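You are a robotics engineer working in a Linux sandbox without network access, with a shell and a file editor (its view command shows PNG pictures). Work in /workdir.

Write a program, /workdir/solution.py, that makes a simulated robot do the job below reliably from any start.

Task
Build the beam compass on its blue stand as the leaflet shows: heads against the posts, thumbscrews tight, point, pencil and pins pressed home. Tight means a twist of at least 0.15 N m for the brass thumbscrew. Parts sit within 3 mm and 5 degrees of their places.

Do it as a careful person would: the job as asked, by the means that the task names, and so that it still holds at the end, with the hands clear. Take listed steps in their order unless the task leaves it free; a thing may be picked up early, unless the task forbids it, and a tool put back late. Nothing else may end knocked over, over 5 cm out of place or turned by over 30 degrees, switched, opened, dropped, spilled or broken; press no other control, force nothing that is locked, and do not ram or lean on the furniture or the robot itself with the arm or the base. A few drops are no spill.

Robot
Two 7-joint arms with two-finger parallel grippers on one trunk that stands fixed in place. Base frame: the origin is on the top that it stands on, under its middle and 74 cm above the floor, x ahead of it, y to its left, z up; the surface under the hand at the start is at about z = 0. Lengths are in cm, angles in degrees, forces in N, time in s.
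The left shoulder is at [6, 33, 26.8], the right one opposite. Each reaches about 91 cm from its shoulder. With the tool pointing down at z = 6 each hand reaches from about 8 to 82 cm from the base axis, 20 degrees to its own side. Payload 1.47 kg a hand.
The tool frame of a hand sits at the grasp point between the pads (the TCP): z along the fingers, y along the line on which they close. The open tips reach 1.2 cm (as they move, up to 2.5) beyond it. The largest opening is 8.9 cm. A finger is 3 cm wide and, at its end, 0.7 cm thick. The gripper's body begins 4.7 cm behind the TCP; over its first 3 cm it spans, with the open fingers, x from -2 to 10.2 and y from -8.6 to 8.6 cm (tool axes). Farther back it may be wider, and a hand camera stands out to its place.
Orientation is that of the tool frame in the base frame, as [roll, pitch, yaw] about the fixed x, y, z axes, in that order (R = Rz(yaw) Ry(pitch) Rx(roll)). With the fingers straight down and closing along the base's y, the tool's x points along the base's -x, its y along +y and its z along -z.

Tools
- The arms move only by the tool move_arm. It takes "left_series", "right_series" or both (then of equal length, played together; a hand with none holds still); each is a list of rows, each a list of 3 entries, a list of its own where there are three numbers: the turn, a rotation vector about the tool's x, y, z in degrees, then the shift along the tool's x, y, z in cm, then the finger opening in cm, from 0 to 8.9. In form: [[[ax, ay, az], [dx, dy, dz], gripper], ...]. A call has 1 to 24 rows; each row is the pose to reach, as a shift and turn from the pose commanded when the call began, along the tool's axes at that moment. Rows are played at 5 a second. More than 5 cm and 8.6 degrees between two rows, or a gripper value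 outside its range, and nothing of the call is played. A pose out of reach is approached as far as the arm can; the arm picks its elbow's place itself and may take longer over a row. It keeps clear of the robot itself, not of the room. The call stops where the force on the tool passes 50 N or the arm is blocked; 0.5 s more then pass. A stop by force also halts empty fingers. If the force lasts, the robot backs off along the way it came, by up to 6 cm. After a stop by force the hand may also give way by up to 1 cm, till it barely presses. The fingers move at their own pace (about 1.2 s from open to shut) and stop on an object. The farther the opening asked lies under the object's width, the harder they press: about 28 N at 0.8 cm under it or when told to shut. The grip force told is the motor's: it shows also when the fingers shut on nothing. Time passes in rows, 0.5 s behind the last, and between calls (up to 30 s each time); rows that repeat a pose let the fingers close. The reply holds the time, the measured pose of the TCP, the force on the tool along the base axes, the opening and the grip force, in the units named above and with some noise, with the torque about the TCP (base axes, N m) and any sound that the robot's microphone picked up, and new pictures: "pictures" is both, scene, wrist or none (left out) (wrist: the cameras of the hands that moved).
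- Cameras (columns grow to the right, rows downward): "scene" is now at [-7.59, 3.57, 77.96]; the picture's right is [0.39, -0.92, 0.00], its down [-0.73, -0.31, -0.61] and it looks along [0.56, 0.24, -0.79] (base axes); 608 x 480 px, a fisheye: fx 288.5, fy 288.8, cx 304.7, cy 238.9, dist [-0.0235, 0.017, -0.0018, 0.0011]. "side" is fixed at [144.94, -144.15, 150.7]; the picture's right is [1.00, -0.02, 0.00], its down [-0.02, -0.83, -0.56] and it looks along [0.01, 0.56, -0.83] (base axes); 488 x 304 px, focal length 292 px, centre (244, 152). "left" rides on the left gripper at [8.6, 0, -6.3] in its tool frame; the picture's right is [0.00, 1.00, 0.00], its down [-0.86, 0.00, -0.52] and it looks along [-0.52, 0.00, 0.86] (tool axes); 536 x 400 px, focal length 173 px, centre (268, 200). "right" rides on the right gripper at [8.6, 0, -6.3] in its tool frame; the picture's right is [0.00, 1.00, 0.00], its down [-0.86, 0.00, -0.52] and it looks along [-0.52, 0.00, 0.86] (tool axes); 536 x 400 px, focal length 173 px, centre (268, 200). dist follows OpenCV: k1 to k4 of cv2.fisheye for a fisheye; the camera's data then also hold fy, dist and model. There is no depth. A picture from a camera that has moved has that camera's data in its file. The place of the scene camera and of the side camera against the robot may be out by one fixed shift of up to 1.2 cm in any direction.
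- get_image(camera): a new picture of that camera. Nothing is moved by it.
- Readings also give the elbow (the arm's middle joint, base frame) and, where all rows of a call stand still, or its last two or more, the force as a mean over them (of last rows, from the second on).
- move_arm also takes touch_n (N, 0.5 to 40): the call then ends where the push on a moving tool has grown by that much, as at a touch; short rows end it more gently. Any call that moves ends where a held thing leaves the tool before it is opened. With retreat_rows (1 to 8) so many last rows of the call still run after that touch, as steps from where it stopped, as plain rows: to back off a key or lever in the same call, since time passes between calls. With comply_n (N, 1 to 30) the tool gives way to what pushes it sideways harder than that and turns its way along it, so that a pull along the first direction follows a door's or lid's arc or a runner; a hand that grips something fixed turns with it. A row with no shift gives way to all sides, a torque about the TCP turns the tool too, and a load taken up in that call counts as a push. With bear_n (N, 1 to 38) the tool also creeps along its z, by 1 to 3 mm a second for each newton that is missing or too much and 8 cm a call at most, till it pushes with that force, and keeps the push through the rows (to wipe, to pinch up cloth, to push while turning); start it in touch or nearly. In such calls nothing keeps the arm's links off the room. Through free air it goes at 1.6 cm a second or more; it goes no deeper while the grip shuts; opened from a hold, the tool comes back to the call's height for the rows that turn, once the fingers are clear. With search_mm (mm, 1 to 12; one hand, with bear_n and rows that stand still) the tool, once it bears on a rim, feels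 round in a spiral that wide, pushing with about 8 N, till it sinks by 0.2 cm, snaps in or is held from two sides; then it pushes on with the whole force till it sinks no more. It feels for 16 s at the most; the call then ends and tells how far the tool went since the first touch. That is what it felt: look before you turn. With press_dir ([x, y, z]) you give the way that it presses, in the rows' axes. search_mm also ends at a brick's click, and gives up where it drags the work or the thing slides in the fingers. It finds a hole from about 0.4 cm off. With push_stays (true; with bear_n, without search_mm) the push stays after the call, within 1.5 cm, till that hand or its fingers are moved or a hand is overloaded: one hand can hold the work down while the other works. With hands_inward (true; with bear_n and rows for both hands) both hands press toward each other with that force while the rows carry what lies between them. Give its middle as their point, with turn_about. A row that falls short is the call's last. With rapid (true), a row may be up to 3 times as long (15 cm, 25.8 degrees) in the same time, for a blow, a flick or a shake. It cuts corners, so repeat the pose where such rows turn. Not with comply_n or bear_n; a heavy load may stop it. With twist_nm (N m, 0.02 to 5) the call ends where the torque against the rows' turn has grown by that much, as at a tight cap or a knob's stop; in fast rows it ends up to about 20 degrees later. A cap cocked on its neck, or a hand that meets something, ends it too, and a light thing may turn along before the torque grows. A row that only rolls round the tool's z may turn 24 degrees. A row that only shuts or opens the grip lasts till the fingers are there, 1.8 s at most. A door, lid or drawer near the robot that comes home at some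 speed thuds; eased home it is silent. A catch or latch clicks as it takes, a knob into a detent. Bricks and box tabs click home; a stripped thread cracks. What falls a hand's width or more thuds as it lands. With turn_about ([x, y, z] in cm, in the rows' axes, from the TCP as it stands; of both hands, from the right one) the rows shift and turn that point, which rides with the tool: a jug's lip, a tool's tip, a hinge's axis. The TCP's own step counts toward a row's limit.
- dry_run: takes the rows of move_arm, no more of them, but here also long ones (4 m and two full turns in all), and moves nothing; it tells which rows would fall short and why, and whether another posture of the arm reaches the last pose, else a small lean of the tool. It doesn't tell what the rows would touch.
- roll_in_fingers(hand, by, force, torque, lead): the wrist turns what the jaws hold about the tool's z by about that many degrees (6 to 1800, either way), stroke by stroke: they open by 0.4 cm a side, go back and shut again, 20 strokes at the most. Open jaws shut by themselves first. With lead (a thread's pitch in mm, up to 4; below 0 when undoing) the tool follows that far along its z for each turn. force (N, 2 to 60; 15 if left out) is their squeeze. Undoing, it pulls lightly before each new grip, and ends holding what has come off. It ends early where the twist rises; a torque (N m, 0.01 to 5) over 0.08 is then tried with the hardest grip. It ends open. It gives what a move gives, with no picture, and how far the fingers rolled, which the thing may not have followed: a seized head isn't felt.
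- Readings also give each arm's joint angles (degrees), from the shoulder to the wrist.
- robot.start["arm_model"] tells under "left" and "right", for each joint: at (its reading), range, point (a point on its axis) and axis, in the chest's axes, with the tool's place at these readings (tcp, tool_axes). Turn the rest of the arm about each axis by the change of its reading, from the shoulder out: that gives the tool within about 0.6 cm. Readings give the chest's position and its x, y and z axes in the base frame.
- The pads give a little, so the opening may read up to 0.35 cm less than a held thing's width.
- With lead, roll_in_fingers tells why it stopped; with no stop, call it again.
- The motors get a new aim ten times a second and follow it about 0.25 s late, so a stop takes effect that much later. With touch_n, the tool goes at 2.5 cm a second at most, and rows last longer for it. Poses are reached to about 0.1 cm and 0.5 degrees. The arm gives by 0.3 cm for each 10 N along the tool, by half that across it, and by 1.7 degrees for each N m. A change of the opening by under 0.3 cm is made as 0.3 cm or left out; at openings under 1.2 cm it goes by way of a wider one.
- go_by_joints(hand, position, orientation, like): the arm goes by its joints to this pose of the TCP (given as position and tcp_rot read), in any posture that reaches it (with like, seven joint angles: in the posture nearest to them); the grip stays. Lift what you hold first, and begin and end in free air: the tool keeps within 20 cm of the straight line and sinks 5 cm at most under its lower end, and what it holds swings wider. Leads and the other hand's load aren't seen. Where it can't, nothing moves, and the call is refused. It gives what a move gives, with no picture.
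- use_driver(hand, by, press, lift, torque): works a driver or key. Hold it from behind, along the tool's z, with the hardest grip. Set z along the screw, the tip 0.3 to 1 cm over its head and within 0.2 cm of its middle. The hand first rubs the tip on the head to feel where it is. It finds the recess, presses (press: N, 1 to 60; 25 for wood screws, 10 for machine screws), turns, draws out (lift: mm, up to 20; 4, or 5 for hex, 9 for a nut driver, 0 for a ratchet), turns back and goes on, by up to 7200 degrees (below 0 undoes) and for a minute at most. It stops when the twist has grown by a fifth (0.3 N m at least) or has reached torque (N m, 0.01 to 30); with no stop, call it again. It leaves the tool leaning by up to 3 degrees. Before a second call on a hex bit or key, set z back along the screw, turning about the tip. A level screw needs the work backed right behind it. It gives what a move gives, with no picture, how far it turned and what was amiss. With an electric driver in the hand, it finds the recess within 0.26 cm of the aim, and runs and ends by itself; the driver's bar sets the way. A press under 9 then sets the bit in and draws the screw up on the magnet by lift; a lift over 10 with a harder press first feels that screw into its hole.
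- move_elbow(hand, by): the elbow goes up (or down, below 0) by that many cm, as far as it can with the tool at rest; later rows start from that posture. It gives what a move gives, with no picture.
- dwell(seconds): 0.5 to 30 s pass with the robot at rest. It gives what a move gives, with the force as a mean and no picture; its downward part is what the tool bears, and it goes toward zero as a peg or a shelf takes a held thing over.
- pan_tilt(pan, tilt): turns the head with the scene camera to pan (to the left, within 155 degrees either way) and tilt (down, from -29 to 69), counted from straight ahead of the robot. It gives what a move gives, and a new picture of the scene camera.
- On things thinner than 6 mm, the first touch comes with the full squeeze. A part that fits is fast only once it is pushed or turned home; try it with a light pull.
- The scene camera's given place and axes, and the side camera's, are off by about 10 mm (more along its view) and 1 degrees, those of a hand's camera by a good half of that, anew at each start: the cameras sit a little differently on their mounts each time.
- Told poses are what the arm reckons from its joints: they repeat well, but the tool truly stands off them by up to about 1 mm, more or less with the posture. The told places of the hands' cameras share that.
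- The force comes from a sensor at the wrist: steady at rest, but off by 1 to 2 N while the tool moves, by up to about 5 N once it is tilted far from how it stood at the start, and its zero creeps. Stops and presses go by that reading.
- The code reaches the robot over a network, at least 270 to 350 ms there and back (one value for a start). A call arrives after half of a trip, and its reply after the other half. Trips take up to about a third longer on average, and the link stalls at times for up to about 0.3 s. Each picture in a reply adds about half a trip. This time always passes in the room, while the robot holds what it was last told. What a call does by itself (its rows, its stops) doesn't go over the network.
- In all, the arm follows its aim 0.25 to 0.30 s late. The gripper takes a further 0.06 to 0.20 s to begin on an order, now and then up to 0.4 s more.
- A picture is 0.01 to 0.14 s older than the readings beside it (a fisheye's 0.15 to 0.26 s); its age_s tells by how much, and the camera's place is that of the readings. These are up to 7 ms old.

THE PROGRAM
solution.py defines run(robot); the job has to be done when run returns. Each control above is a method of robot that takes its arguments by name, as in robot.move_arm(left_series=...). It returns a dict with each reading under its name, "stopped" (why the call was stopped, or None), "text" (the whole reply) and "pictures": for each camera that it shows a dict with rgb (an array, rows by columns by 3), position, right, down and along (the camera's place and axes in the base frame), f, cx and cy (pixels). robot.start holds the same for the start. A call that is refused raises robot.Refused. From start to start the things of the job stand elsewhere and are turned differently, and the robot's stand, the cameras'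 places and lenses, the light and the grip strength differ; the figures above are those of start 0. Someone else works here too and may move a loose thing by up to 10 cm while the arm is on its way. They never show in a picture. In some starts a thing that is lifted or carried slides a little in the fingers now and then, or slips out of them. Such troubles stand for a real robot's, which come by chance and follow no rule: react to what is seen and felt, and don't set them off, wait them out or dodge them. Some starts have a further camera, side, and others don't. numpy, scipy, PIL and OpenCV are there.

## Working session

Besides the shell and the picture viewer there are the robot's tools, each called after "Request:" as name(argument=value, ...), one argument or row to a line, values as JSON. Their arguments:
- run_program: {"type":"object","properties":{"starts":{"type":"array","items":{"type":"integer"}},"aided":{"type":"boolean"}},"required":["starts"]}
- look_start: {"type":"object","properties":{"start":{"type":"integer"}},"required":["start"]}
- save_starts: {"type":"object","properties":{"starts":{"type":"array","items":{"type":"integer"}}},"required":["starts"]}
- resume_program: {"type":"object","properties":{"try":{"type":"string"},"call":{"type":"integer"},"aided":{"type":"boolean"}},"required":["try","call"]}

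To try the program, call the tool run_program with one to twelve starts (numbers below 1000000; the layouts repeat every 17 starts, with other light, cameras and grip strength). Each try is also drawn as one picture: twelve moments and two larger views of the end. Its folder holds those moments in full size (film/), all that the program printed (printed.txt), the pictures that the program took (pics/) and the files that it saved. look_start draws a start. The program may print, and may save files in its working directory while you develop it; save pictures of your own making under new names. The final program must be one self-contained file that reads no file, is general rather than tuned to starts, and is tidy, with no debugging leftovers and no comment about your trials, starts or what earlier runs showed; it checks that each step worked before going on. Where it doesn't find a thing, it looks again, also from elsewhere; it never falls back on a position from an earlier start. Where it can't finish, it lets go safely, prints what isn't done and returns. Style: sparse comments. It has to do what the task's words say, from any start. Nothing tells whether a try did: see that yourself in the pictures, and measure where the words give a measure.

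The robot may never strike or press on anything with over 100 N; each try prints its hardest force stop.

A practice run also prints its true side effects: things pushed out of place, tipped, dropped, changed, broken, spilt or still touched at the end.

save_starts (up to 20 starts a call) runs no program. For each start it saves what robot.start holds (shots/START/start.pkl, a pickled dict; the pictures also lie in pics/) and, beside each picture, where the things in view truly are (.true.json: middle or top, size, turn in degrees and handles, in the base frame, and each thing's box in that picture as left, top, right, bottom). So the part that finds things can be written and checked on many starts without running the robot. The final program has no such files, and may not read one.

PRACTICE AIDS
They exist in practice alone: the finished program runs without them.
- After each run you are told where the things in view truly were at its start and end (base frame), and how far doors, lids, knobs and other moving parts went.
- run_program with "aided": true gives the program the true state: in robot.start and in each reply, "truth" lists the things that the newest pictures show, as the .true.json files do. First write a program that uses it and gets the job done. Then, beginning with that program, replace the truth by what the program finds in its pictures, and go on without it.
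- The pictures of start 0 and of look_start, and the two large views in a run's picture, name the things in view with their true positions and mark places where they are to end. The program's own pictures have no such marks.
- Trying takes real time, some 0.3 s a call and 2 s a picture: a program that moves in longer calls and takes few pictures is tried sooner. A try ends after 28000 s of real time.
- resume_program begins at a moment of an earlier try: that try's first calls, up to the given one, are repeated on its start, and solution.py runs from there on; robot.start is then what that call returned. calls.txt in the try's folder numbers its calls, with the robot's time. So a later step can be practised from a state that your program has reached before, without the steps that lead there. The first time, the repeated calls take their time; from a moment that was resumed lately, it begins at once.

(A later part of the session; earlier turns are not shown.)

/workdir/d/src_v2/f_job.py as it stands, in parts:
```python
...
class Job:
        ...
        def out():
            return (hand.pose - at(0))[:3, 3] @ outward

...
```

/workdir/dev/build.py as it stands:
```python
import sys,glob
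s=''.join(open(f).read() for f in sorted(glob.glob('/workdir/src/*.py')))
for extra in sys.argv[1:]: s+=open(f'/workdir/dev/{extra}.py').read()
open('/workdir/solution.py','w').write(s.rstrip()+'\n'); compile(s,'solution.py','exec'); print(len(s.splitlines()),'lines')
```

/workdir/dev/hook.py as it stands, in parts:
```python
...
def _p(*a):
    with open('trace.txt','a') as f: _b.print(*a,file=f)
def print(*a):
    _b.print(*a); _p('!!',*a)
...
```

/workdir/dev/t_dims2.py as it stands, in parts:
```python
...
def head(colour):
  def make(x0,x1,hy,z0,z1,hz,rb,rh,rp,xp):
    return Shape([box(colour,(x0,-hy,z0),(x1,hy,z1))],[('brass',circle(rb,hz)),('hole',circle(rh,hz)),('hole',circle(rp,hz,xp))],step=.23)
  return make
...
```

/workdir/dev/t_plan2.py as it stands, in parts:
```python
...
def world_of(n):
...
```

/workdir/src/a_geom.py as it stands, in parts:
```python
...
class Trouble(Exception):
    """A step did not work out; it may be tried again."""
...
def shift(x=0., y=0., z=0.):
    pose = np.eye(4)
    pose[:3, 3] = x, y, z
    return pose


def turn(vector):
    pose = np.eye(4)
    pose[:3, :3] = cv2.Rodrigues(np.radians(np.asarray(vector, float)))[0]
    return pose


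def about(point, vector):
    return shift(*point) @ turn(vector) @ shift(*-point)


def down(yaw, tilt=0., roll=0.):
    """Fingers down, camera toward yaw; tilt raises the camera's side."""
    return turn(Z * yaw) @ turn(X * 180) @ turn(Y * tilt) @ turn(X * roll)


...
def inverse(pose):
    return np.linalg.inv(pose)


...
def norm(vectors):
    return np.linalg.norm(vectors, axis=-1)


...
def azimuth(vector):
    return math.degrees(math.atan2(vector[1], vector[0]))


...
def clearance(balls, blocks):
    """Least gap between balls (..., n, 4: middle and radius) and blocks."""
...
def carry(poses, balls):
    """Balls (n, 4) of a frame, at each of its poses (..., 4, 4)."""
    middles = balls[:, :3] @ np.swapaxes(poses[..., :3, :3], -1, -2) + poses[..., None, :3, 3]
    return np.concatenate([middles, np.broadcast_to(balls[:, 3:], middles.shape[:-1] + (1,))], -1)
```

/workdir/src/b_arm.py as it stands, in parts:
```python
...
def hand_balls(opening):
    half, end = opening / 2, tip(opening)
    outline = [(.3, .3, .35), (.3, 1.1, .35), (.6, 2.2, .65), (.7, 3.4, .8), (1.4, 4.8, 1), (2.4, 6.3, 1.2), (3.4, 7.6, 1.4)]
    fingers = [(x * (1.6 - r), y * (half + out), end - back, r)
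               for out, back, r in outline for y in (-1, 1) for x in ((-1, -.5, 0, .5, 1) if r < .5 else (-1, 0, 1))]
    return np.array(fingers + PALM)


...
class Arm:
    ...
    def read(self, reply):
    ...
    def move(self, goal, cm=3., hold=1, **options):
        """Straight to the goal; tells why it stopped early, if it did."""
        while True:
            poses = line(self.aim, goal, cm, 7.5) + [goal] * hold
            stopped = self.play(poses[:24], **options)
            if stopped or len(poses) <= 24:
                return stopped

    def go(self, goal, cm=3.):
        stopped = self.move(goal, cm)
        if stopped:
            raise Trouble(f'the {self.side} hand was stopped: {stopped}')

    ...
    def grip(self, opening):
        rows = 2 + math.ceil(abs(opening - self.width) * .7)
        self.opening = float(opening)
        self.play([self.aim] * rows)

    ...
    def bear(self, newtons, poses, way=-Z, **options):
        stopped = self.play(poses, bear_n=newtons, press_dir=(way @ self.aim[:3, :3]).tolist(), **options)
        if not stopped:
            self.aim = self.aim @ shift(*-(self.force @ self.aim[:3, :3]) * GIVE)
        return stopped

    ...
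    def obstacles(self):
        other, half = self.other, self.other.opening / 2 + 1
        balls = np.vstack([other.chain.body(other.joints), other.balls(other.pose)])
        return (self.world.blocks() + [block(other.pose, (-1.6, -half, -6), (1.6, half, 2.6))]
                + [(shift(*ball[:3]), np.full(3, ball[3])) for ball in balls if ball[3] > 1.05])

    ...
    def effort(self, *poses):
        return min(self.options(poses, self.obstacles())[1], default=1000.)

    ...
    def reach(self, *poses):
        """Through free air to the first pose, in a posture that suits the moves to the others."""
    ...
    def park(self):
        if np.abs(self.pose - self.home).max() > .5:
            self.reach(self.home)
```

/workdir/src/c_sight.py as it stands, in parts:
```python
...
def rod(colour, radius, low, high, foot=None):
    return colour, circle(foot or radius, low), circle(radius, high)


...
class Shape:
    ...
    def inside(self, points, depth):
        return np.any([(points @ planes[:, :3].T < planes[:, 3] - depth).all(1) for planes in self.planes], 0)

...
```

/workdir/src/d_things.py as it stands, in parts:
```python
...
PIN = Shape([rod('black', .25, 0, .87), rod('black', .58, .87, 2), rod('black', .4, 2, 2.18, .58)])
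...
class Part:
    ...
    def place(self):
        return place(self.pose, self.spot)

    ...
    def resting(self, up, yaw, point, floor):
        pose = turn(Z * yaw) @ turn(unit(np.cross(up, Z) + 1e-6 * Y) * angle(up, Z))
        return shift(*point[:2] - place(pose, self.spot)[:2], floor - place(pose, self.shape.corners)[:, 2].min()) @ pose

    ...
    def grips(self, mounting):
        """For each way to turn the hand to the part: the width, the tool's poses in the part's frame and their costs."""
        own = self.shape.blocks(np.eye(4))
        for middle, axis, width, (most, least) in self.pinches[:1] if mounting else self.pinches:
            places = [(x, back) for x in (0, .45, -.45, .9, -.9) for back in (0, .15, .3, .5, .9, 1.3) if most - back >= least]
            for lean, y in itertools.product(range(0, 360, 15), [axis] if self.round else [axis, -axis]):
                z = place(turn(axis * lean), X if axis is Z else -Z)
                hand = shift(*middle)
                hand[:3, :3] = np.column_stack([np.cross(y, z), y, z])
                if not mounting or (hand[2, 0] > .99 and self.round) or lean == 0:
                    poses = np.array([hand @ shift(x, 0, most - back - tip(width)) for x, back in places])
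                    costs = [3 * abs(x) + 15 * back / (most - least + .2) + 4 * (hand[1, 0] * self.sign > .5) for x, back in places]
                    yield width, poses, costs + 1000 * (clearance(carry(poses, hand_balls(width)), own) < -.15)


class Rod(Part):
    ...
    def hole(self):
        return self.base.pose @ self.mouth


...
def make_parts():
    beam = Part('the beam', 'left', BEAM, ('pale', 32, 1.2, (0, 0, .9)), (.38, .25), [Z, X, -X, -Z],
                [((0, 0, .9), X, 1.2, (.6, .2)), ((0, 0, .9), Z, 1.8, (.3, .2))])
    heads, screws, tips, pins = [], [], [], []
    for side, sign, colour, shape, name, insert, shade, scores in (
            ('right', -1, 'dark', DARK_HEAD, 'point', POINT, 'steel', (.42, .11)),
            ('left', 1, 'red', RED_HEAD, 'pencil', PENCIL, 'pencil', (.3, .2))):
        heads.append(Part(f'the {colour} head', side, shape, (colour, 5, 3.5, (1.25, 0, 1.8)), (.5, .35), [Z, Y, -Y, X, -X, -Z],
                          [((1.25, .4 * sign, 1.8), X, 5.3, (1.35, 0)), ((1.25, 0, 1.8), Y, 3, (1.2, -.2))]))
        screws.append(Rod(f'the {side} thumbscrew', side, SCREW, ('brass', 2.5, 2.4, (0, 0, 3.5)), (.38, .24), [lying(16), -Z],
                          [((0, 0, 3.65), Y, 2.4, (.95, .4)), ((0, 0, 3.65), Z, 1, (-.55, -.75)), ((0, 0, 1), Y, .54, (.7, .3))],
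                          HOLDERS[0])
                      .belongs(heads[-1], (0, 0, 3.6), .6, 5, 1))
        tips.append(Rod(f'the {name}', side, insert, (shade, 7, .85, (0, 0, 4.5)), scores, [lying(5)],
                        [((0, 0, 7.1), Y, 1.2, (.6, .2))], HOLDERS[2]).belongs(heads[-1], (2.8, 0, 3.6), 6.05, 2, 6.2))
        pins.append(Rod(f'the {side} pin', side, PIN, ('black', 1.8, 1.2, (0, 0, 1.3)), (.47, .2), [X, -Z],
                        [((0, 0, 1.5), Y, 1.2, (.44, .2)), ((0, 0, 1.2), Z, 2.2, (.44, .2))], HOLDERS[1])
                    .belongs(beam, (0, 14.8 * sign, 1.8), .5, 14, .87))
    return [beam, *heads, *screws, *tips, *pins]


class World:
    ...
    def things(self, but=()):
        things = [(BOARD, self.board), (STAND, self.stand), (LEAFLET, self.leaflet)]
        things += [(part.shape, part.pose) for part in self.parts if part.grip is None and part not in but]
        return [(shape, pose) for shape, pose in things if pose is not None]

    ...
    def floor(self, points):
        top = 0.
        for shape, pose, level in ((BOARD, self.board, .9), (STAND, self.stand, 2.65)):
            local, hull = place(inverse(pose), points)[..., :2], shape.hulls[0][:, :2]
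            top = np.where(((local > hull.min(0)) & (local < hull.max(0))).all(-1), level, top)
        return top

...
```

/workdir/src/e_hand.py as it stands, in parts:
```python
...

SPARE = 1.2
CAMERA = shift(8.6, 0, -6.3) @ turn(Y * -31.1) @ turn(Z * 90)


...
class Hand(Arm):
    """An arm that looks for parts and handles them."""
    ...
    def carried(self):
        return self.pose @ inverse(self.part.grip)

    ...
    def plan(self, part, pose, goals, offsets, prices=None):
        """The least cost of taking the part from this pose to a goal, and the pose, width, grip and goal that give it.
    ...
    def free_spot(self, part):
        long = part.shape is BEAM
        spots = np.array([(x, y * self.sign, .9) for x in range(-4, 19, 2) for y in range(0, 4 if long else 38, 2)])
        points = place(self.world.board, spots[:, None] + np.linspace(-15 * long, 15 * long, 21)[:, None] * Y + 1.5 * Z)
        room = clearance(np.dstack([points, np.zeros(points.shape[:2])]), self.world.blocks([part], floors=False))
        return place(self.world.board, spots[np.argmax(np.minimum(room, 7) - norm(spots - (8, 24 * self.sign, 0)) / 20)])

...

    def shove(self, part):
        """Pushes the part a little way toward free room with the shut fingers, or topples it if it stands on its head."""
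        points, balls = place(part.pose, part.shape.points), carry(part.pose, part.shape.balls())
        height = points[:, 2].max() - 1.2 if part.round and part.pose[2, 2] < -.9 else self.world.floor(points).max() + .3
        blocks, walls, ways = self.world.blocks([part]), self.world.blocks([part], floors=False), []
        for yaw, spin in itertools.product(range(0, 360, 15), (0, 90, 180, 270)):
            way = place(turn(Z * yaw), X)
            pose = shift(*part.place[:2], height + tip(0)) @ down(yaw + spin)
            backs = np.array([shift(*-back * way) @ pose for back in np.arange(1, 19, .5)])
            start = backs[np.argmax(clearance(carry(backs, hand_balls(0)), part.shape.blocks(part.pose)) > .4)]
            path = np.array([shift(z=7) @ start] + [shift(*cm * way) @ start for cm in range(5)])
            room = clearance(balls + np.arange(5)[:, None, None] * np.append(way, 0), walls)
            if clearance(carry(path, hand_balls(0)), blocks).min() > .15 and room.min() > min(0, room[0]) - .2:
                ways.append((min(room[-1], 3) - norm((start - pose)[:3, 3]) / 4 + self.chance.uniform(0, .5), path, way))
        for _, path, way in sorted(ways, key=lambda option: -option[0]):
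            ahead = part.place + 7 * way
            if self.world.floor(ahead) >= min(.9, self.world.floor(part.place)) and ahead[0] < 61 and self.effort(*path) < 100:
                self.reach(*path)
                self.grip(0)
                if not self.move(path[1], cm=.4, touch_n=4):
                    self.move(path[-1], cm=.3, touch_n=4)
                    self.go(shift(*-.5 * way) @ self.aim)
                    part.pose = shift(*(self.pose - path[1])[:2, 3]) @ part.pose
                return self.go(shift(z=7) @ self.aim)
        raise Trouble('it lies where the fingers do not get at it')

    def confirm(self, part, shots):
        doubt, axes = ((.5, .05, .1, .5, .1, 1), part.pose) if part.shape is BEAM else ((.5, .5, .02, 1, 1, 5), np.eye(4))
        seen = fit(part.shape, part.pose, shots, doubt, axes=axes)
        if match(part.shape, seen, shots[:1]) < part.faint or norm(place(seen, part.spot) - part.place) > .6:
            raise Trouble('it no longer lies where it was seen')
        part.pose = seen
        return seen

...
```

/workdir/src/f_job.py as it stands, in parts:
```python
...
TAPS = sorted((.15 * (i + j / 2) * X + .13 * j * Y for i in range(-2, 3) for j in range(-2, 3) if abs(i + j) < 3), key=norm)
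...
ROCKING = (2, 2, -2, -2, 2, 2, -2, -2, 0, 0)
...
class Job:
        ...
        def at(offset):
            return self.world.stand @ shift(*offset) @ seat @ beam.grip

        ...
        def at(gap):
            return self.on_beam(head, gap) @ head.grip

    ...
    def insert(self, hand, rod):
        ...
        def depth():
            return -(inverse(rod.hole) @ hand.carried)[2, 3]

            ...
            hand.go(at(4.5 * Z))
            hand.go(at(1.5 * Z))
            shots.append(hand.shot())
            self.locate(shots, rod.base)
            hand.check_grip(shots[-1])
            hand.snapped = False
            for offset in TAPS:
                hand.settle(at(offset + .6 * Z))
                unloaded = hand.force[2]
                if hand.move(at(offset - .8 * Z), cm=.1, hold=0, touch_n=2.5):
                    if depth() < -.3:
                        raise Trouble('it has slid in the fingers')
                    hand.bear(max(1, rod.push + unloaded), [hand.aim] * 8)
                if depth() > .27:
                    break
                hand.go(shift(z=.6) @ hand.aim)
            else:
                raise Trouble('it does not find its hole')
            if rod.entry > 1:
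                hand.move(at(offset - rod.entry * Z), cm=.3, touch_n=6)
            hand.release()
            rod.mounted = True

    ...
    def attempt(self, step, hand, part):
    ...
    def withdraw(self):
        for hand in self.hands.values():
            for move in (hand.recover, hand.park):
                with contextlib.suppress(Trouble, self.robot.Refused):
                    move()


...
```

```bash
cd /workdir && python3 - <<'E'
s=open('src/f_job.py').read()
old=s[s.index("                unloaded = hand.force[2]\n"):s.index("                hand.go(shift(z=.6) @ hand.aim)\n")]
new='''                unloaded = hand.force[2]
                stopped = hand.move(at(offset - .8 * Z), cm=.1, hold=0, touch_n=2.5)
                if (first := depth()) < -.3:
                    raise Trouble('it has slid in the fingers')
                if stopped:
                    hand.bear(max(1, rod.push + unloaded), [hand.aim] * 8)
                if rod.shape is PIN and depth() > min(first + .12, .27):
                    hand.bear(20 + unloaded, [about(hand.carried[:3, 3], 2 * spin * Z) @ hand.aim for spin in ROCKING])
                if depth() > min(first + .26, .35):
                    break
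'''
s=s.replace(old,new)
open('src/f_job.py','w').write(s)

s=open('src/e_hand.py').read()
old=s[s.index("    def shove(self, part):"):s.index("    def confirm(self, part, shots):")]
new='''    def strokes(self, part, way, height):
        """Paths on which the shut fingers, upright or leaning, push the part that way, and their costs."""
        shut, own, blocks = hand_balls(0), part.shape.blocks(part.pose), self.world.blocks([part])
        for spin, (tilt, roll) in itertools.product(range(0, 360, 45), LEANS):
            pose = down(azimuth(way) + spin, tilt, roll)
            balls = carry(pose, shut)
            x, y, z, radius = balls[balls[:, 2] < balls[:, 2].min() + .1].mean(0)
            pose = shift(part.place[0] - x, part.place[1] - y, height - z + radius) @ pose
            backs = np.array([shift(*-back * way) @ pose for back in np.arange(1, 19, .5)])
            start = backs[np.argmax(clearance(carry(backs, shut), own) > .4)]
            path = [shift(*cm * way) @ start for cm in range(5)]
            path = np.array([start @ shift(z=-7), start @ shift(z=-3)] + path + [path[-1] @ shift(z=-7)])
            if clearance(carry(path, shut), blocks).min() > .15:
                yield norm((start - pose)[:3, 3]) / 4 + abs(tilt + roll) / 40 + self.chance.uniform(0, .5), path

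    def shove(self, part):
        """Pushes the part a little way toward free room, or topples it if it stands on its head."""
        world, options = self.world, []
        points, balls = place(part.pose, part.shape.points), carry(part.pose, part.shape.balls())
        height = points[:, 2].max() - 1.2 if part.round and part.pose[2, 2] < -.9 else world.floor(points).max() + .3
        walls = world.blocks([part], floors=False)
        for yaw in range(0, 360, 15):
            way = place(turn(Z * yaw), X)
            moved, ahead = balls + np.arange(5)[:, None, None] * np.append(way, 0), part.place + 7 * way
            room = clearance(moved, walls)
            if room.min() > min(0, room[0]) - .2 and world.floor(ahead) >= min(.9, world.floor(part.place)) and ahead[0] < 61:
                gain = min(4, clearance(np.vstack([moved[-1], moved[-1] + (0, 0, 4, 0)]), walls))
                options += [(cost - gain, path, way) for cost, path in self.strokes(part, way, height)]
        for _, path, way in sorted(options, key=lambda option: option[0])[:60]:
            if self.effort(*path) < 100:
                self.reach(*path)
                self.grip(0)
                if not self.move(path[2], cm=.4, touch_n=4):
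                    self.move(path[-2], cm=.3, touch_n=4)
                    self.go(shift(*-.5 * way) @ self.aim)
                    part.pose = shift(*(self.pose - path[2])[:2, 3]) @ part.pose
                return self.go(self.aim @ shift(z=-7))
        raise Trouble('it lies where the fingers do not get at it')

'''
s=s.replace(old,new)
s=s.replace("SPARE = 1.2\n","SPARE = 1.2\nLEANS = [(0, 0)] + [lean for degrees in (30, -30, 55, -55) for lean in ((degrees, 0), (0, degrees))]\n")
open('src/e_hand.py','w').write(s)

s=open('src/d_things.py').read()
old="""            places = [(x, back) for x in (0, .45, -.45, .9, -.9) for back in (0, .15, .3, .5, .9, 1.3) if most - back >= least]
"""
new="""            places = [(x, back) for x in (0, .45, -.45, .9, -.9) + (1.25, -1.25) * (not mounting)
                      for back in (0, .15, .3, .5, .9, 1.3) if most - back >= least]
"""
assert old in s
s=s.replace(old,new).replace("(0, 0, 1.3)), (.47, .2)","(0, 0, 1.3)), (.47, .18)")
open('src/d_things.py','w').write(s)
E
cat > dev/t_drop.py <<'E'
# random dropped poses round the stand: which remedy exists
import sys; A=sys.argv; __name__='x'; exec(open('dev/t_plan2.py').read())
k=int(A[1]); rnd=np.random.default_rng(int(A[3]) if len(A)>3 else 0)
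job=world_of(9); w=job.world; P=w.parts
P[0].pose=w.stand@shift(z=6.7)
for j in range(1,k): P[j].pose=w.stand@shift(0,10.45*P[j].sign,5.9) if j<3 else P[j].hole@shift(z=-P[j].home)
p=P[k]; h=job.hands[p.side]
if k<3: goals=[w.stand@shift(0,10.45*p.sign,5.9)]; off=[8.2*Y*p.sign+5*Z,8.2*Y*p.sign]
else: goals=[p.hole@shift(z=-p.entry)@turn(Z*s) for s in range(0,360,30)]; off=[(p.entry+5)*Z]
n=0
while n<int(A[2]):
    pt=place(w.stand,(rnd.uniform(-9,9),rnd.uniform(6,21)*p.sign,0)); fl=w.floor(pt)
    p.pose=p.resting(p.ups[0] if p.round else p.ups[rnd.integers(6)],rnd.uniform(0,360),pt,fl)
    pts=place(p.pose,p.shape.points)
    if np.any([s.inside(place(inverse(at),pts),.02).any() for s,at in w.things([p])]) or np.ptp(w.floor(pts))>0: continue
    n+=1; t0=time.time(); out=[]
    for _ in range(5):
        loc=place(inverse(w.stand),p.place)
        if h.plan(p,p.pose,goals,off)[1]: out.append(f'{loc.round(1)} direct'); break
        rests=[p.resting(p.ups[0],yaw,h.free_spot(p),.9) for yaw in range(0,360,45)]
        if h.plan(p,p.pose,rests,[6*Z],[0]*8)[1]: out.append(f'{loc.round(1)} relay'); break
        try: h.park(); h.shove(p); out.append(f'{loc.round(1)} shove'); p.pose=shift(z=w.floor(p.place)-place(p.pose,p.shape.corners)[:,2].min())@p.pose
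        except Trouble as e: out.append(f'{loc.round(1)} FAIL {e}'); break
    print(' > '.join(out),'%.0fs'%(time.time()-t0),flush=True)
E
(timeout 550 python3 dev/t_drop.py 7 24 > d/drop7.txt 2>&1 &) ; timeout 550 python3 dev/t_drop.py 4 20 > d/drop4.txt 2>&1; sleep 5; cat d/drop7.txt; echo; cat d/drop4.txt
```

```text
[ -8.7 -18.2   1.5] relay 22s
[  1.9 -16.9   1.5] relay 18s
[  7.8 -18.2   1.5] direct 1s
[ 6.4 -6.5  1.5] shove > [ 6.4 -3.   1.5] shove > [6.4 0.5 1.5] shove > [ 6.4 -3.   1.5] shove > [ 6.4 -6.5  1.5] shove 110s
[ -5.8 -18.9   1.5] direct 1s
[ -6.8 -16.1   1.5] relay 21s
[  8.7 -16.3   1.5] direct 1s
[  4.  -13.9   3.2] shove > [  0.6 -14.8   3.2] shove > [ -2.8 -15.7   1.5] shove > [ -2.8 -19.2   1.5] direct 59s
[ -0.3 -19.3   1.5] relay 21s
[ 7.  -9.4  1.5] direct 1s
[ -7.5 -18.5   1.5] direct 1s
[ -4.7 -19.1   1.5] direct 1s
[ -5.4 -20.1   1.5] direct 1s
[ -7.1 -15.4   1.5] relay 21s

[-8.7 18.2  2.1] direct 2s
[ 1.9 16.9  2.1] relay 25s
[ 7.8 18.2  2.1] relay 31s
[6.4 6.5 2.1] relay 25s
[-5.8 18.9  2.1] direct 2s
[-6.8 16.1  2.1] direct 2s
[ 8.7 16.3  2.1] direct 2s
[-0.3 19.3  2.1] relay 30s
[-7.5 18.5  2.1] direct 2s
[-4.7 19.1  2.1] relay 27s
[-5.4 20.1  2.1] direct 2s
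[-1.1 20.3  2.1] direct 2s
[ 8.1 12.9  2.1] relay 27s
[7.8 7.7 2.1] relay 27s
[ 7.7 20.5  2.1] relay 26s
[ 6.5 20.7  2.1] relay 26s
[-6.3 20.6  2.1] direct 2s
[ 5.4 19.9  2.1] relay 27s
[-8.5 16.8  2.1] direct 2s
[-7.8 18.6  2.1] direct 2s
```

```bash
cd /workdir && cat > dev/sab.py <<'E'

# ======== dev saboteur: lets parts fall, to practise recovery
_S={}
def _let_fall(h,why):
    _p('   SABOTAGE',h.part.name,why,place(h.carried,h.part.spot))
    h.grip(h.span+1.5); h.grip(0); raise Trouble('sabotage')
_pick=Hand.pick
def _pick2(self,part,*a):
    _pick(self,part,*a)
    if _S['plan'].get(part.name)=='carry':
        del _S['plan'][part.name]; r=_S['rnd']
        goal=shift(r.uniform(-2,2),-self.sign*r.uniform(0,4),r.uniform(1,4))@self.aim@turn((0,r.uniform(-35,35),r.uniform(-20,20)))
        if clearance(self.balls(goal),self.obstacles())>1: self.go(goal)
        _let_fall(self,'carry')
Hand.pick=_pick2
_glance=Hand.glance
def _glance2(self,at):
    if self.part and _S['plan'].get(self.part.name)=='there':
        del _S['plan'][self.part.name]; r=_S['rnd']
        self.go(shift(r.uniform(-1.5,1.5),r.uniform(-1.5,1.5),0)@self.aim); _let_fall(self,'there')
    return _glance(self,at)
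Hand.glance=_glance2
_init3=Job.__init__
def _init4(self,robot):
    _init3(self,robot); r=_S['rnd']=np.random.default_rng(int(abs(robot.start['left_position'][0]*1000+robot.start['pictures']['left']['rgb'].sum())))
    names=[p.name for p in self.world.parts if p.name in globals().get('_ONLY',p.name)]
    _S['plan']={n:r.choice(globals().get('_KINDS',['carry','there'])) for n in r.choice(names,globals().get('_COUNT',2),replace=False)}; print(_S['plan'])
Job.__init__=_init4
E
cat > dev/ex_pins.py <<'E'

_ONLY='the right pin, the left pin'; _COUNT=1; _KINDS=['there']
def run(robot):
    global TAPS
    job=Job(robot); P=job.world.parts
    taps=TAPS
    all(job.attempt(job.get_bearings,hand,None) for hand in job.hands.values())
    job.attempt(job.seat_beam,job.hands['left'],P[0])
    for p in P[7:]:
        a=_S['rnd'].uniform(0,6.3); TAPS=[.1*np.array([math.cos(a),math.sin(a),0])]+taps
        print(p.name,job.attempt(job.press,job.hands[p.side],p))
    job.withdraw()
E
python3 dev/build.py hook sab ex_pins
```

```text
1709 lines
```

Request:
run_program(
  starts=[13,20,35,36,38,39,41,43,45,46],
  aided=true,
)

```text
start 13: the program ran to its end; ended at 2922 s after 1111 calls; force stops 0; side effects: bc pin0 on the floor; picture: runs/053_start13/film.png
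truly, at the start (base frame, cm): compass beam middle [53.4, -8.3, 2.4], turned -81.0 degrees; dark sliding head middle [33.8, -29.7, 2.7], turned 3.0 degrees; red sliding head middle [37.6, 16.6, 2.7], turned -125.0 degrees; brass thumbscrew middle [33.5, -45.5, 1.7], turned -99.0 degrees; steel centre point middle [48.5, -28.0, 4.9], turned 90.0 degrees; black stop pin middle [42.2, -36.5, 1.5], turned 105.0 degrees; brass thumbscrew middle [41.7, 25.9, 1.7], turned 61.0 degrees; blue pencil stub middle [48.6, 18.0, 4.9], turned 90.0 degrees; black stop pin middle [45.9, 28.4, 1.5], turned -140.0 degrees; compass stand middle [39.5, -5.0, 4.6], turned 90.0 degrees; compass board middle [44.5, -5.0, 2.2], turned 90.0 degrees; compass leaflet middle [17.1, -2.9, 13.3], turned 89.0 degrees
truly, at the end (base frame, cm): compass beam middle [41.6, -27.0, 4.3], turned -9.0 degrees; dark sliding head middle [36.1, -24.6, 2.7], turned -19.0 degrees; red sliding head middle [37.9, 20.6, 2.7], turned -126.0 degrees; brass thumbscrew middle [33.5, -42.6, 1.7], turned -77.0 degrees; steel centre point middle [48.3, -24.7, 4.9], turned 90.0 degrees; brass thumbscrew middle [42.5, 29.5, 1.7], turned 31.0 degrees; blue pencil stub middle [48.3, 21.3, 4.9], turned 90.0 degrees; compass stand middle [39.3, -1.7, 4.6], turned 90.0 degrees
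{np.str_('the right pin'): np.str_('there')}
the beam: the left arm was stopped: stopped (left hand): the held thing left the tool; the commanded pose is now the measured one
the right pin: sabotage
the right pin: it is not in its hole
the right pin: it is not to be seen
the right pin: it is not to be seen
the right pin: the beam is not felt in its post
the right pin: the beam is not felt in its post
the right pin: the beam is not felt in its post
the right pin False
the left pin: it is not in its hole
the left pin: it is not to be seen
the left pin: it lies where the fingers do not get at it
the left pin: it lies where the fingers do not get at it
the left pin: it lies where the fingers do not get at it
the left pin: it lies where the fingers do not get at it
the left pin: it lies where the fingers do not get at it
the left pin False

start 20: the program ran to its end; ended at 2191 s after 819 calls; force stops 0; side effects: none; picture: runs/053_start20/film.png
truly, at the start (base frame, cm): compass beam middle [52.3, 2.1, 2.4], turned -105.0 degrees; dark sliding head middle [33.3, -29.4, 2.7], turned -159.0 degrees; red sliding head middle [31.1, 26.9, 2.7], turned -14.0 degrees; brass thumbscrew middle [37.4, -37.7, 1.7], turned -13.0 degrees; steel centre point middle [48.5, -23.0, 4.9], turned 90.0 degrees; black stop pin middle [42.6, -37.2, 1.5], turned 170.0 degrees; brass thumbscrew middle [37.8, 35.2, 1.7], turned 116.0 degrees; blue pencil stub middle [48.6, 23.0, 4.9], turned 90.0 degrees; black stop pin middle [48.5, 34.7, 1.5], turned 127.0 degrees; compass stand middle [39.5, 0.0, 4.6], turned 90.0 degrees; compass board middle [44.5, 0.0, 2.2], turned 90.0 degrees; compass leaflet middle [16.4, -1.1, 13.3], turned 91.0 degrees
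truly, at the end (base frame, cm): compass beam middle [57.2, -36.7, 1.5], turned 103.0 degrees; dark sliding head middle [33.6, -29.8, 2.7], turned -159.0 degrees; red sliding head middle [31.3, 26.5, 2.7], turned -14.0 degrees; brass thumbscrew middle [37.7, -38.1, 1.7], turned -15.0 degrees; steel centre point middle [48.8, -23.4, 4.9], turned 90.0 degrees; black stop pin middle [59.2, -51.5, 1.5], turned -76.0 degrees; brass thumbscrew middle [37.9, 34.9, 1.7], turned 122.0 degrees; blue pencil stub middle [48.7, 22.6, 4.9], turned 90.0 degrees; black stop pin middle [40.6, 19.9, 1.5], turned 40.0 degrees; compass stand middle [45.6, -6.0, 4.6], turned 112.0 degrees
{np.str_('the left pin'): np.str_('there')}
the right pin: it is not in its hole
the right pin: the right arm was stopped: stopped (right hand): the held thing left the tool; the commanded pose is now the measured one
the right pin: it no longer lies where it was seen
the right pin: the fingers did not close on it
the right pin: it no longer lies where it was seen
the right pin: the fingers met something on the way to it
the right pin: it no longer lies where it was seen
the right pin False
the left pin: the beam is not felt in its post
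the left pin: the fingers did not close on it
the left pin: the beam is not felt in its post
the left pin: the beam is not felt in its post
the left pin: the beam is not felt in its post
the left pin: the beam is not felt in its post
the left pin: the beam is not felt in its post
the left pin False

start 35: the program ran to its end; ended at 2614 s after 847 calls; force stops 0; side effects: bc beam on the floor; bc pin0 on the floor; picture: runs/053_start35/film.png
truly, at the start (base frame, cm): compass beam middle [51.8, 9.2, 1.8], turned -91.0 degrees; dark sliding head middle [34.0, -15.3, 2.7], turned -121.0 degrees; red sliding head middle [37.1, 28.4, 2.7], turned 96.0 degrees; brass thumbscrew middle [37.1, -31.1, 1.7], turned 146.0 degrees; steel centre point middle [48.5, -17.9, 4.9], turned 90.0 degrees; black stop pin middle [45.6, -23.3, 1.5], turned -165.0 degrees; brass thumbscrew middle [37.8, 44.0, 1.7], turned 168.0 degrees; blue pencil stub middle [48.6, 28.0, 4.9], turned 90.0 degrees; black stop pin middle [44.2, 43.7, 1.5], turned -150.0 degrees
truly, at the end (base frame, cm): compass beam middle [98.0, -31.8, -73.1], turned 171.0 degrees; dark sliding head middle [34.0, -15.3, 2.7], turned -121.0 degrees; red sliding head middle [37.1, 28.4, 2.7], turned 96.0 degrees; brass thumbscrew middle [37.1, -31.1, 1.7], turned 146.0 degrees; steel centre point middle [48.6, -17.9, 4.9], turned 90.0 degrees; brass thumbscrew middle [37.8, 44.0, 1.7], turned 169.0 degrees; blue pencil stub middle [48.6, 28.0, 4.9], turned 90.0 degrees; black stop pin middle [55.3, 25.2, 1.5], turned -106.0 degrees; compass stand middle [39.5, 5.0, 4.6], turned 90.0 degrees; compass board middle [44.5, 5.0, 2.2], turned 90.0 degrees
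{np.str_('the left pin'): np.str_('there')}
the beam: it no longer lies where it was seen
the right pin: the fingers met something on the way to it
the right pin: the fingers met something on the way to it
the right pin: it is not in its hole
the right pin: it is not to be seen
the right pin: it is not to be seen
the right pin: it is not to be seen
the right pin: it is not to be seen
the right pin False
the left pin: no grip suits it
the left pin: the beam is not felt in its post
the left pin: the beam is not felt in its post
the left pin: no grip suits it
the left pin: no grip suits it
the left pin: no grip suits it
the left pin: the beam is not felt in its post
the left pin False

start 36: the program ran to its end; ended at 3217 s after 1262 calls; force stops 0; side effects: bc beam on the floor; bc pin0 on the floor; bc pin1 on the floor; picture: runs/053_start36/film.png
truly, at the start (base frame, cm): compass beam middle [54.0, 5.0, 2.7], turned 90.0 degrees; dark sliding head middle [31.6, -18.9, 2.7], turned 110.0 degrees; red sliding head middle [31.0, 30.6, 2.7], turned 92.0 degrees; brass thumbscrew middle [33.7, -33.5, 1.7], turned 166.0 degrees; steel centre point middle [48.5, -18.0, 4.9], turned 90.0 degrees; black stop pin middle [41.4, -32.3, 1.5], turned -144.0 degrees; brass thumbscrew middle [37.3, 41.5, 1.7], turned 75.0 degrees; blue pencil stub middle [48.6, 28.0, 4.9], turned 90.0 degrees; black stop pin middle [47.6, 42.3, 1.5], turned -176.0 degrees; compass stand middle [39.5, 5.0, 4.6], turned 90.0 degrees; compass board middle [44.5, 5.0, 2.2], turned 90.0 degrees; compass leaflet middle [17.0, -1.1, 13.3], turned 91.0 degrees
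truly, at the end (base frame, cm): compass beam middle [86.3, 14.9, -73.4], turned 133.0 degrees; dark sliding head middle [31.6, -18.9, 2.7], turned 110.0 degrees; red sliding head middle [35.8, 26.2, 2.7], turned 91.0 degrees; brass thumbscrew middle [33.7, -33.5, 1.7], turned 165.0 degrees; steel centre point middle [48.5, -17.9, 4.9], turned 90.0 degrees; brass thumbscrew middle [37.3, 41.5, 1.7], turned 74.0 degrees; blue pencil stub middle [48.6, 28.0, 4.9], turned 90.0 degrees; compass stand middle [39.6, 5.0, 4.6], turned 90.0 degrees; compass board middle [44.5, 5.0, 2.2], turned 90.0 degrees
{np.str_('the right pin'): np.str_('there')}
the right pin: sabotage
the right pin: it is not in its hole
the right pin: it is not to be seen
the right pin: it is not to be seen
the right pin: it is not to be seen
the right pin: it is not to be seen
the right pin: it is not to be seen
the right pin False
the left pin: it is not in its hole
the left pin: it is not in its hole
the left pin: the left hand was stopped: stopped in row 1 (left hand): the arm was blocked (upper arm on something outside); the commanded pose is now the measured one
the left pin: it lies where the fingers do not get at it
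the left pin: it lies where the fingers do not get at it
the left pin: it lies where the fingers do not get at it
the left pin: it lies where the fingers do not get at it
the left pin False

start 38: the program ran to its end; ended at 1959 s after 816 calls; force stops 0; side effects: bc beam on the floor; bc pin0 on the floor; picture: runs/053_start38/film.png
truly, at the start (base frame, cm): compass beam middle [51.9, 0.2, 2.3], turned 82.0 degrees; dark sliding head middle [39.4, -16.2, 2.7], turned -160.0 degrees; red sliding head middle [32.4, 28.2, 2.7], turned -159.0 degrees; brass thumbscrew middle [35.4, -30.5, 1.7], turned -57.0 degrees; steel centre point middle [48.5, -17.9, 4.9], turned 90.0 degrees; black stop pin middle [44.9, -34.5, 1.5], turned -98.0 degrees; brass thumbscrew middle [36.0, 37.3, 1.7], turned -164.0 degrees; blue pencil stub middle [48.6, 28.0, 4.9], turned 90.0 degrees; black stop pin middle [44.4, 42.6, 1.5], turned -120.0 degrees; compass stand middle [39.5, 5.0, 4.6], turned 90.0 degrees; compass board middle [44.5, 5.0, 2.2], turned 90.0 degrees; compass leaflet middle [16.6, 0.3, 13.3], turned 90.0 degrees
truly, at the end (base frame, cm): compass beam middle [89.7, -4.1, -73.4], turned 34.0 degrees; dark sliding head middle [39.4, -16.2, 2.7], turned -160.0 degrees; red sliding head middle [32.4, 28.2, 2.7], turned -159.0 degrees; brass thumbscrew middle [35.4, -30.4, 1.7], turned -57.0 degrees; steel centre point middle [48.6, -17.9, 4.9], turned 90.0 degrees; brass thumbscrew middle [36.0, 37.4, 1.7], turned -164.0 degrees; black stop pin middle [44.5, 44.0, 1.5], turned -125.0 degrees; compass stand middle [39.5, 5.0, 4.6], turned 90.0 degrees; compass board middle [44.5, 5.0, 2.2], turned 90.0 degrees
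{np.str_('the right pin'): np.str_('there')}
the beam: it has slid in the fingers
the right pin: sabotage
the right pin: the right arm was stopped: stopped (right hand): the held thing left the tool; the commanded pose is now the measured one
the right pin: it is not in its hole
the right pin: it is not to be seen
the right pin: it is not to be seen
the right pin: it is not to be seen
the right pin: it is not to be seen
the right pin False
the left pin: the beam is not felt in its post
the left pin: the beam is not felt in its post
the left pin: the beam is not felt in its post
the left pin: the beam is not felt in its post
the left pin: the beam is not felt in its post
the left pin: the beam is not felt in its post
the left pin: the beam is not felt in its post
the left pin False

start 39: the program crashed; ended at 1627 s after 1740 calls; force stops 0; side effects: bc beam on the floor; bc pin0 on the floor; picture: runs/053_start39/film.png
truly, at the start (base frame, cm): compass beam middle [54.0, 5.0, 2.7], turned 90.0 degrees; dark sliding head middle [32.1, -17.0, 2.7], turned 9.0 degrees; red sliding head middle [36.1, 25.8, 2.7], turned 19.0 degrees; brass thumbscrew middle [37.9, -22.7, 1.7], turned -36.0 degrees; steel centre point middle [48.5, -18.0, 4.9], turned 90.0 degrees; black stop pin middle [42.9, -27.1, 1.5], turned 123.0 degrees; brass thumbscrew middle [38.5, 36.0, 3.0], turned 90.0 degrees; blue pencil stub middle [48.6, 28.0, 4.9], turned 90.0 degrees; black stop pin middle [44.9, 39.9, 1.5], turned -111.0 degrees; compass stand middle [39.5, 5.0, 4.6], turned 90.0 degrees; compass board middle [44.5, 5.0, 2.2], turned 90.0 degrees; compass leaflet middle [16.7, 0.4, 13.3], turned 89.0 degrees
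truly, at the end (base frame, cm): compass beam middle [107.6, -19.2, -73.4], turned 4.0 degrees; dark sliding head middle [32.1, -17.1, 2.7], turned 8.0 degrees; red sliding head middle [36.1, 25.8, 2.7], turned 19.0 degrees; brass thumbscrew middle [37.9, -22.7, 1.7], turned -36.0 degrees; brass thumbscrew middle [38.5, 36.0, 3.0], turned 90.0 degrees; compass leaflet middle [16.7, 0.4, 13.3], turned 89.0 degrees; compass stand middle [39.5, 5.0, 4.6], turned 90.0 degrees; compass board middle [44.5, 5.0, 2.2], turned 90.0 degrees
ke']),str(e)[:150]); raise
                               ~~^^^^^^^^^^^^^^^^^^^^^^^^^^^^^^^^^^^^^^^^^^^^^^^^^^^^^^^^^^^^^^^^^^^^^^^^^^^^^^^^^^^^^^^^^
  File "solution.py", line 1563, in _p
    with open('trace.txt','a') as f: _b.print(*a,file=f)
                                     ~~~~~~~~^^^^^^^^^^^
    return array2string(a, max_line_width, precision, suppress_small, ' ', "")
    return _array2string(a, options, separator, prefix)
    return f(self, *args, **kwargs)
    format_function = _get_format_function(data, **options)
    return formatdict['float']()
           ~~~~~~~~~~~~~~~~~~~^^
    'float': lambda: FloatingFormat(
                     ~~~~~~~~~~~~~~^
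        data, precision, floatmode, suppress, sign, legacy=legacy),
        ^^^^^^^^^^^^^^^^^^^^^^^^^^^^^^^^^^^^^^^^^^^^^^^^^^^^^^^^^^
    self.fillFormat(data)
    ~~~~~~~~~~~~~~~^^^^^^
    max_val = np.max(abs_non_zero)
    return _wrapreduction(a, np.maximum, 'max', axis, None, out,
                          keepdims=keepdims, initial=initial, where=where)
RecursionError: maximum recursion depth exceeded

start 41: the program ran to its end; ended at 1924 s after 776 calls; force stops 1, the hardest at 108 N; side effects: none; picture: runs/053_start41/film.png
truly, at the start (base frame, cm): compass beam middle [51.7, 0.4, 2.4], turned 69.0 degrees; dark sliding head middle [28.7, -25.3, 2.7], turned 112.0 degrees; red sliding head middle [37.5, 20.1, 2.7], turned -81.0 degrees; brass thumbscrew middle [39.3, -38.0, 1.7], turned -145.0 degrees; steel centre point middle [48.5, -23.0, 4.9], turned 90.0 degrees; black stop pin middle [41.8, -29.2, 1.5], turned 123.0 degrees; brass thumbscrew middle [37.2, 28.5, 1.7], turned 130.0 degrees; blue pencil stub middle [48.6, 23.0, 4.9], turned 90.0 degrees; black stop pin middle [47.2, 29.7, 1.5], turned -94.0 degrees; compass stand middle [39.5, 0.0, 4.6], turned 90.0 degrees; compass board middle [44.5, 0.0, 2.2], turned 90.0 degrees; compass leaflet middle [16.2, 1.0, 13.3], turned 88.0 degrees
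truly, at the end (base frame, cm): compass beam middle [32.4, -14.6, 1.5], turned -68.0 degrees; dark sliding head middle [28.7, -25.3, 2.7], turned 112.0 degrees; red sliding head middle [37.5, 20.1, 2.7], turned -81.0 degrees; brass thumbscrew middle [39.3, -38.0, 1.7], turned -146.0 degrees; steel centre point middle [48.5, -22.9, 4.9], turned 90.0 degrees; black stop pin middle [36.8, -28.8, 1.5], turned -67.0 degrees; brass thumbscrew middle [37.2, 28.5, 1.7], turned 131.0 degrees; blue pencil stub middle [48.6, 23.0, 4.9], turned 90.0 degrees; black stop pin middle [39.5, 16.7, 1.5], turned 11.0 degrees; compass stand middle [40.4, -8.0, 4.6], turned 97.0 degrees
{np.str_('the left pin'): np.str_('there')}
the right pin: it is not in its hole
the right pin: the right arm was stopped: stopped (right hand): the force on the tool passed its limit at 108 N (the readings are from after the stop); the commanded pose is now the measured one
the right pin: it is not to be seen
the right pin: it is not to be seen
the right pin: it is not to be seen
the right pin: it is not to be seen
the right pin: it is not to be seen
the right pin False
the left pin: the beam is not felt in its post
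the left pin: the beam is not felt in its post
the left pin: the beam is not felt in its post
the left pin: the beam is not felt in its post
the left pin: the beam is not felt in its post
the left pin: the beam is not felt in its post
the left pin: sabotage
the left pin False

start 43: the program ran to its end; ended at 1812 s after 731 calls; force stops 0; side effects: none; picture: runs/053_start43/film.png
truly, at the start (base frame, cm): compass beam middle [53.4, 1.4, 2.5], turned 101.0 degrees; dark sliding head middle [40.1, -20.0, 2.7], turned -66.0 degrees; red sliding head middle [45.0, 24.5, 2.7], turned 180.0 degrees; brass thumbscrew middle [38.4, -30.2, 1.7], turned -3.0 degrees; steel centre point middle [48.5, -17.9, 4.9], turned 90.0 degrees; black stop pin middle [47.1, -34.2, 1.5], turned -103.0 degrees; brass thumbscrew middle [44.9, 35.0, 1.7], turned 60.0 degrees; blue pencil stub middle [48.6, 28.0, 4.9], turned 90.0 degrees; black stop pin middle [47.4, 39.8, 1.5], turned 111.0 degrees; compass stand middle [39.5, 5.0, 4.6], turned 90.0 degrees; compass board middle [44.5, 5.0, 2.2], turned 90.0 degrees
truly, at the end (base frame, cm): compass beam middle [48.6, -29.8, 1.8], turned -160.0 degrees; dark sliding head middle [40.1, -20.0, 2.7], turned -66.0 degrees; red sliding head middle [45.0, 24.5, 2.7], turned 180.0 degrees; brass thumbscrew middle [51.6, -44.7, 1.2], turned 141.0 degrees; steel centre point middle [48.6, -17.9, 4.9], turned 90.0 degrees; black stop pin middle [56.9, -18.5, 1.5], turned 2.0 degrees; brass thumbscrew middle [44.9, 35.0, 1.7], turned 60.0 degrees; black stop pin middle [39.3, 27.1, 1.5], turned -39.0 degrees; compass stand middle [39.5, 5.0, 4.6], turned 90.0 degrees; compass board middle [44.5, 5.0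, 2.2], turned 90.0 degrees
{np.str_('the left pin'): np.str_('there')}
the right pin: the right hand was stopped: stopped in row 2 (right hand): the arm was blocked; the commanded pose is now the measured one
the right pin: the right arm finds no free way
the right pin: the beam is not felt in its post
the right pin: the beam is not felt in its post
the right pin: the beam is not felt in its post
the right pin: the beam is not felt in its post
the right pin: the beam is not felt in its post
the right pin False
the left pin: sabotage
the left pin: the beam is not felt in its post
the left pin: the beam is not felt in its post
the left pin: the beam is not felt in its post
the left pin: the beam is not felt in its post
the left pin: the beam is not felt in its post
the left pin: the beam is not felt in its post
the left pin False

start 45: the program ran to its end; ended at 2404 s after 989 calls; force stops 0; side effects: bc beam on the floor; bc pin0 on the floor; picture: runs/053_start45/film.png
truly, at the start (base frame, cm): compass beam middle [54.0, -5.0, 2.7], turned 90.0 degrees; dark sliding head middle [31.6, -27.5, 2.7], turned -79.0 degrees; red sliding head middle [43.6, 19.3, 2.7], turned 24.0 degrees; brass thumbscrew middle [35.8, -32.7, 1.7], turned 146.0 degrees; steel centre point middle [48.5, -28.0, 4.9], turned 90.0 degrees; black stop pin middle [46.6, -41.5, 1.5], turned 176.0 degrees; brass thumbscrew middle [42.5, 37.0, 1.3], turned 81.0 degrees; blue pencil stub middle [48.6, 18.0, 4.9], turned 90.0 degrees; black stop pin middle [45.2, 29.1, 1.5], turned -139.0 degrees; compass stand middle [39.5, -5.0, 4.6], turned 90.0 degrees; compass leaflet middle [16.5, -5.3, 13.3], turned 92.0 degrees; compass board middle [44.5, -5.0, 2.2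], turned 90.0 degrees
truly, at the end (base frame, cm): compass beam middle [101.5, -25.9, -73.4], turned 23.0 degrees; dark sliding head middle [31.6, -27.5, 2.7], turned -79.0 degrees; red sliding head middle [43.6, 19.3, 2.7], turned 24.0 degrees; brass thumbscrew middle [35.8, -32.7, 1.7], turned 146.0 degrees; steel centre point middle [48.6, -28.0, 4.9], turned 90.0 degrees; brass thumbscrew middle [42.5, 37.0, 1.3], turned 81.0 degrees; black stop pin middle [46.1, 28.3, 1.5], turned -140.0 degrees; compass stand middle [39.5, -5.0, 4.6], turned 90.0 degrees; compass board middle [44.5, -5.0, 2.2], turned 90.0 degrees; compass leaflet middle [16.5, -5.3, 13.3], turned 92.0 degrees
{np.str_('the left pin'): np.str_('there')}
the right pin: it is not in its hole
the right pin: it is not to be seen
the right pin: it is not to be seen
the right pin: it is not to be seen
the right pin: it is not to be seen
the right pin: it is not to be seen
the right pin: it is not to be seen
the right pin False
the left pin: the beam is not felt in its post
the left pin: the beam is not felt in its post
the left pin: the beam is not felt in its post
the left pin: the beam is not felt in its post
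the left pin: the beam is not felt in its post
the left pin: the beam is not felt in its post
the left pin: the beam is not felt in its post
the left pin False

start 46: the program ran to its end; ended at 3519 s after 1114 calls; force stops 0; side effects: none; picture: runs/053_start46/film.png
truly, at the start (base frame, cm): compass beam middle [51.1, -9.5, 2.3], turned -102.0 degrees; dark sliding head middle [41.5, -25.6, 2.7], turned -72.0 degrees; red sliding head middle [31.2, 18.5, 2.7], turned 179.0 degrees; brass thumbscrew middle [40.6, -44.4, 1.7], turned -67.0 degrees; steel centre point middle [48.5, -27.9, 4.9], turned 90.0 degrees; black stop pin middle [44.3, -45.7, 1.5], turned 141.0 degrees; brass thumbscrew middle [39.9, 33.0, 1.7], turned 51.0 degrees; blue pencil stub middle [48.6, 18.0, 4.9], turned 90.0 degrees; black stop pin middle [44.3, 29.7, 1.5], turned 124.0 degrees; compass stand middle [39.5, -5.0, 4.6], turned 90.0 degrees; compass board middle [44.5, -5.0, 2.2], turned 90.0 degrees; compass leaflet middle [16.2, 2.0, 13.3], turned 88.0 degrees
truly, at the end (base frame, cm): compass beam middle [42.2, 15.1, 2.9], turned 2.0 degrees; dark sliding head middle [41.6, -25.5, 2.7], turned -72.0 degrees; red sliding head middle [31.3, 18.9, 2.7], turned 180.0 degrees; brass thumbscrew middle [40.7, -44.3, 1.7], turned -66.0 degrees; steel centre point middle [48.6, -27.8, 4.9], turned 90.0 degrees; black stop pin middle [36.5, -20.8, 1.5], turned 106.0 degrees; brass thumbscrew middle [40.0, 33.1, 1.7], turned 54.0 degrees; blue pencil stub middle [48.7, 18.1, 4.9], turned 90.0 degrees; black stop pin middle [57.0, 18.4, 1.5], turned 6.0 degrees; compass board middle [44.6, -4.9, 2.2], turned 90.0 degrees
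{np.str_('the right pin'): np.str_('there')}
the right pin: sabotage
the right pin: no grip suits it
the right pin: no grip suits it
the right pin: no grip suits it
the right pin: no grip suits it
the right pin: no grip suits it
the right pin: no grip suits it
the right pin False
the left pin: it is not in its hole
the left pin: the beam is not felt in its post
the left pin: the beam is not felt in its post
the left pin: the beam is not felt in its post
the left pin: the beam is not felt in its post
the left pin: the beam is not felt in its post
the left pin: the beam is not felt in its post
the left pin False
```

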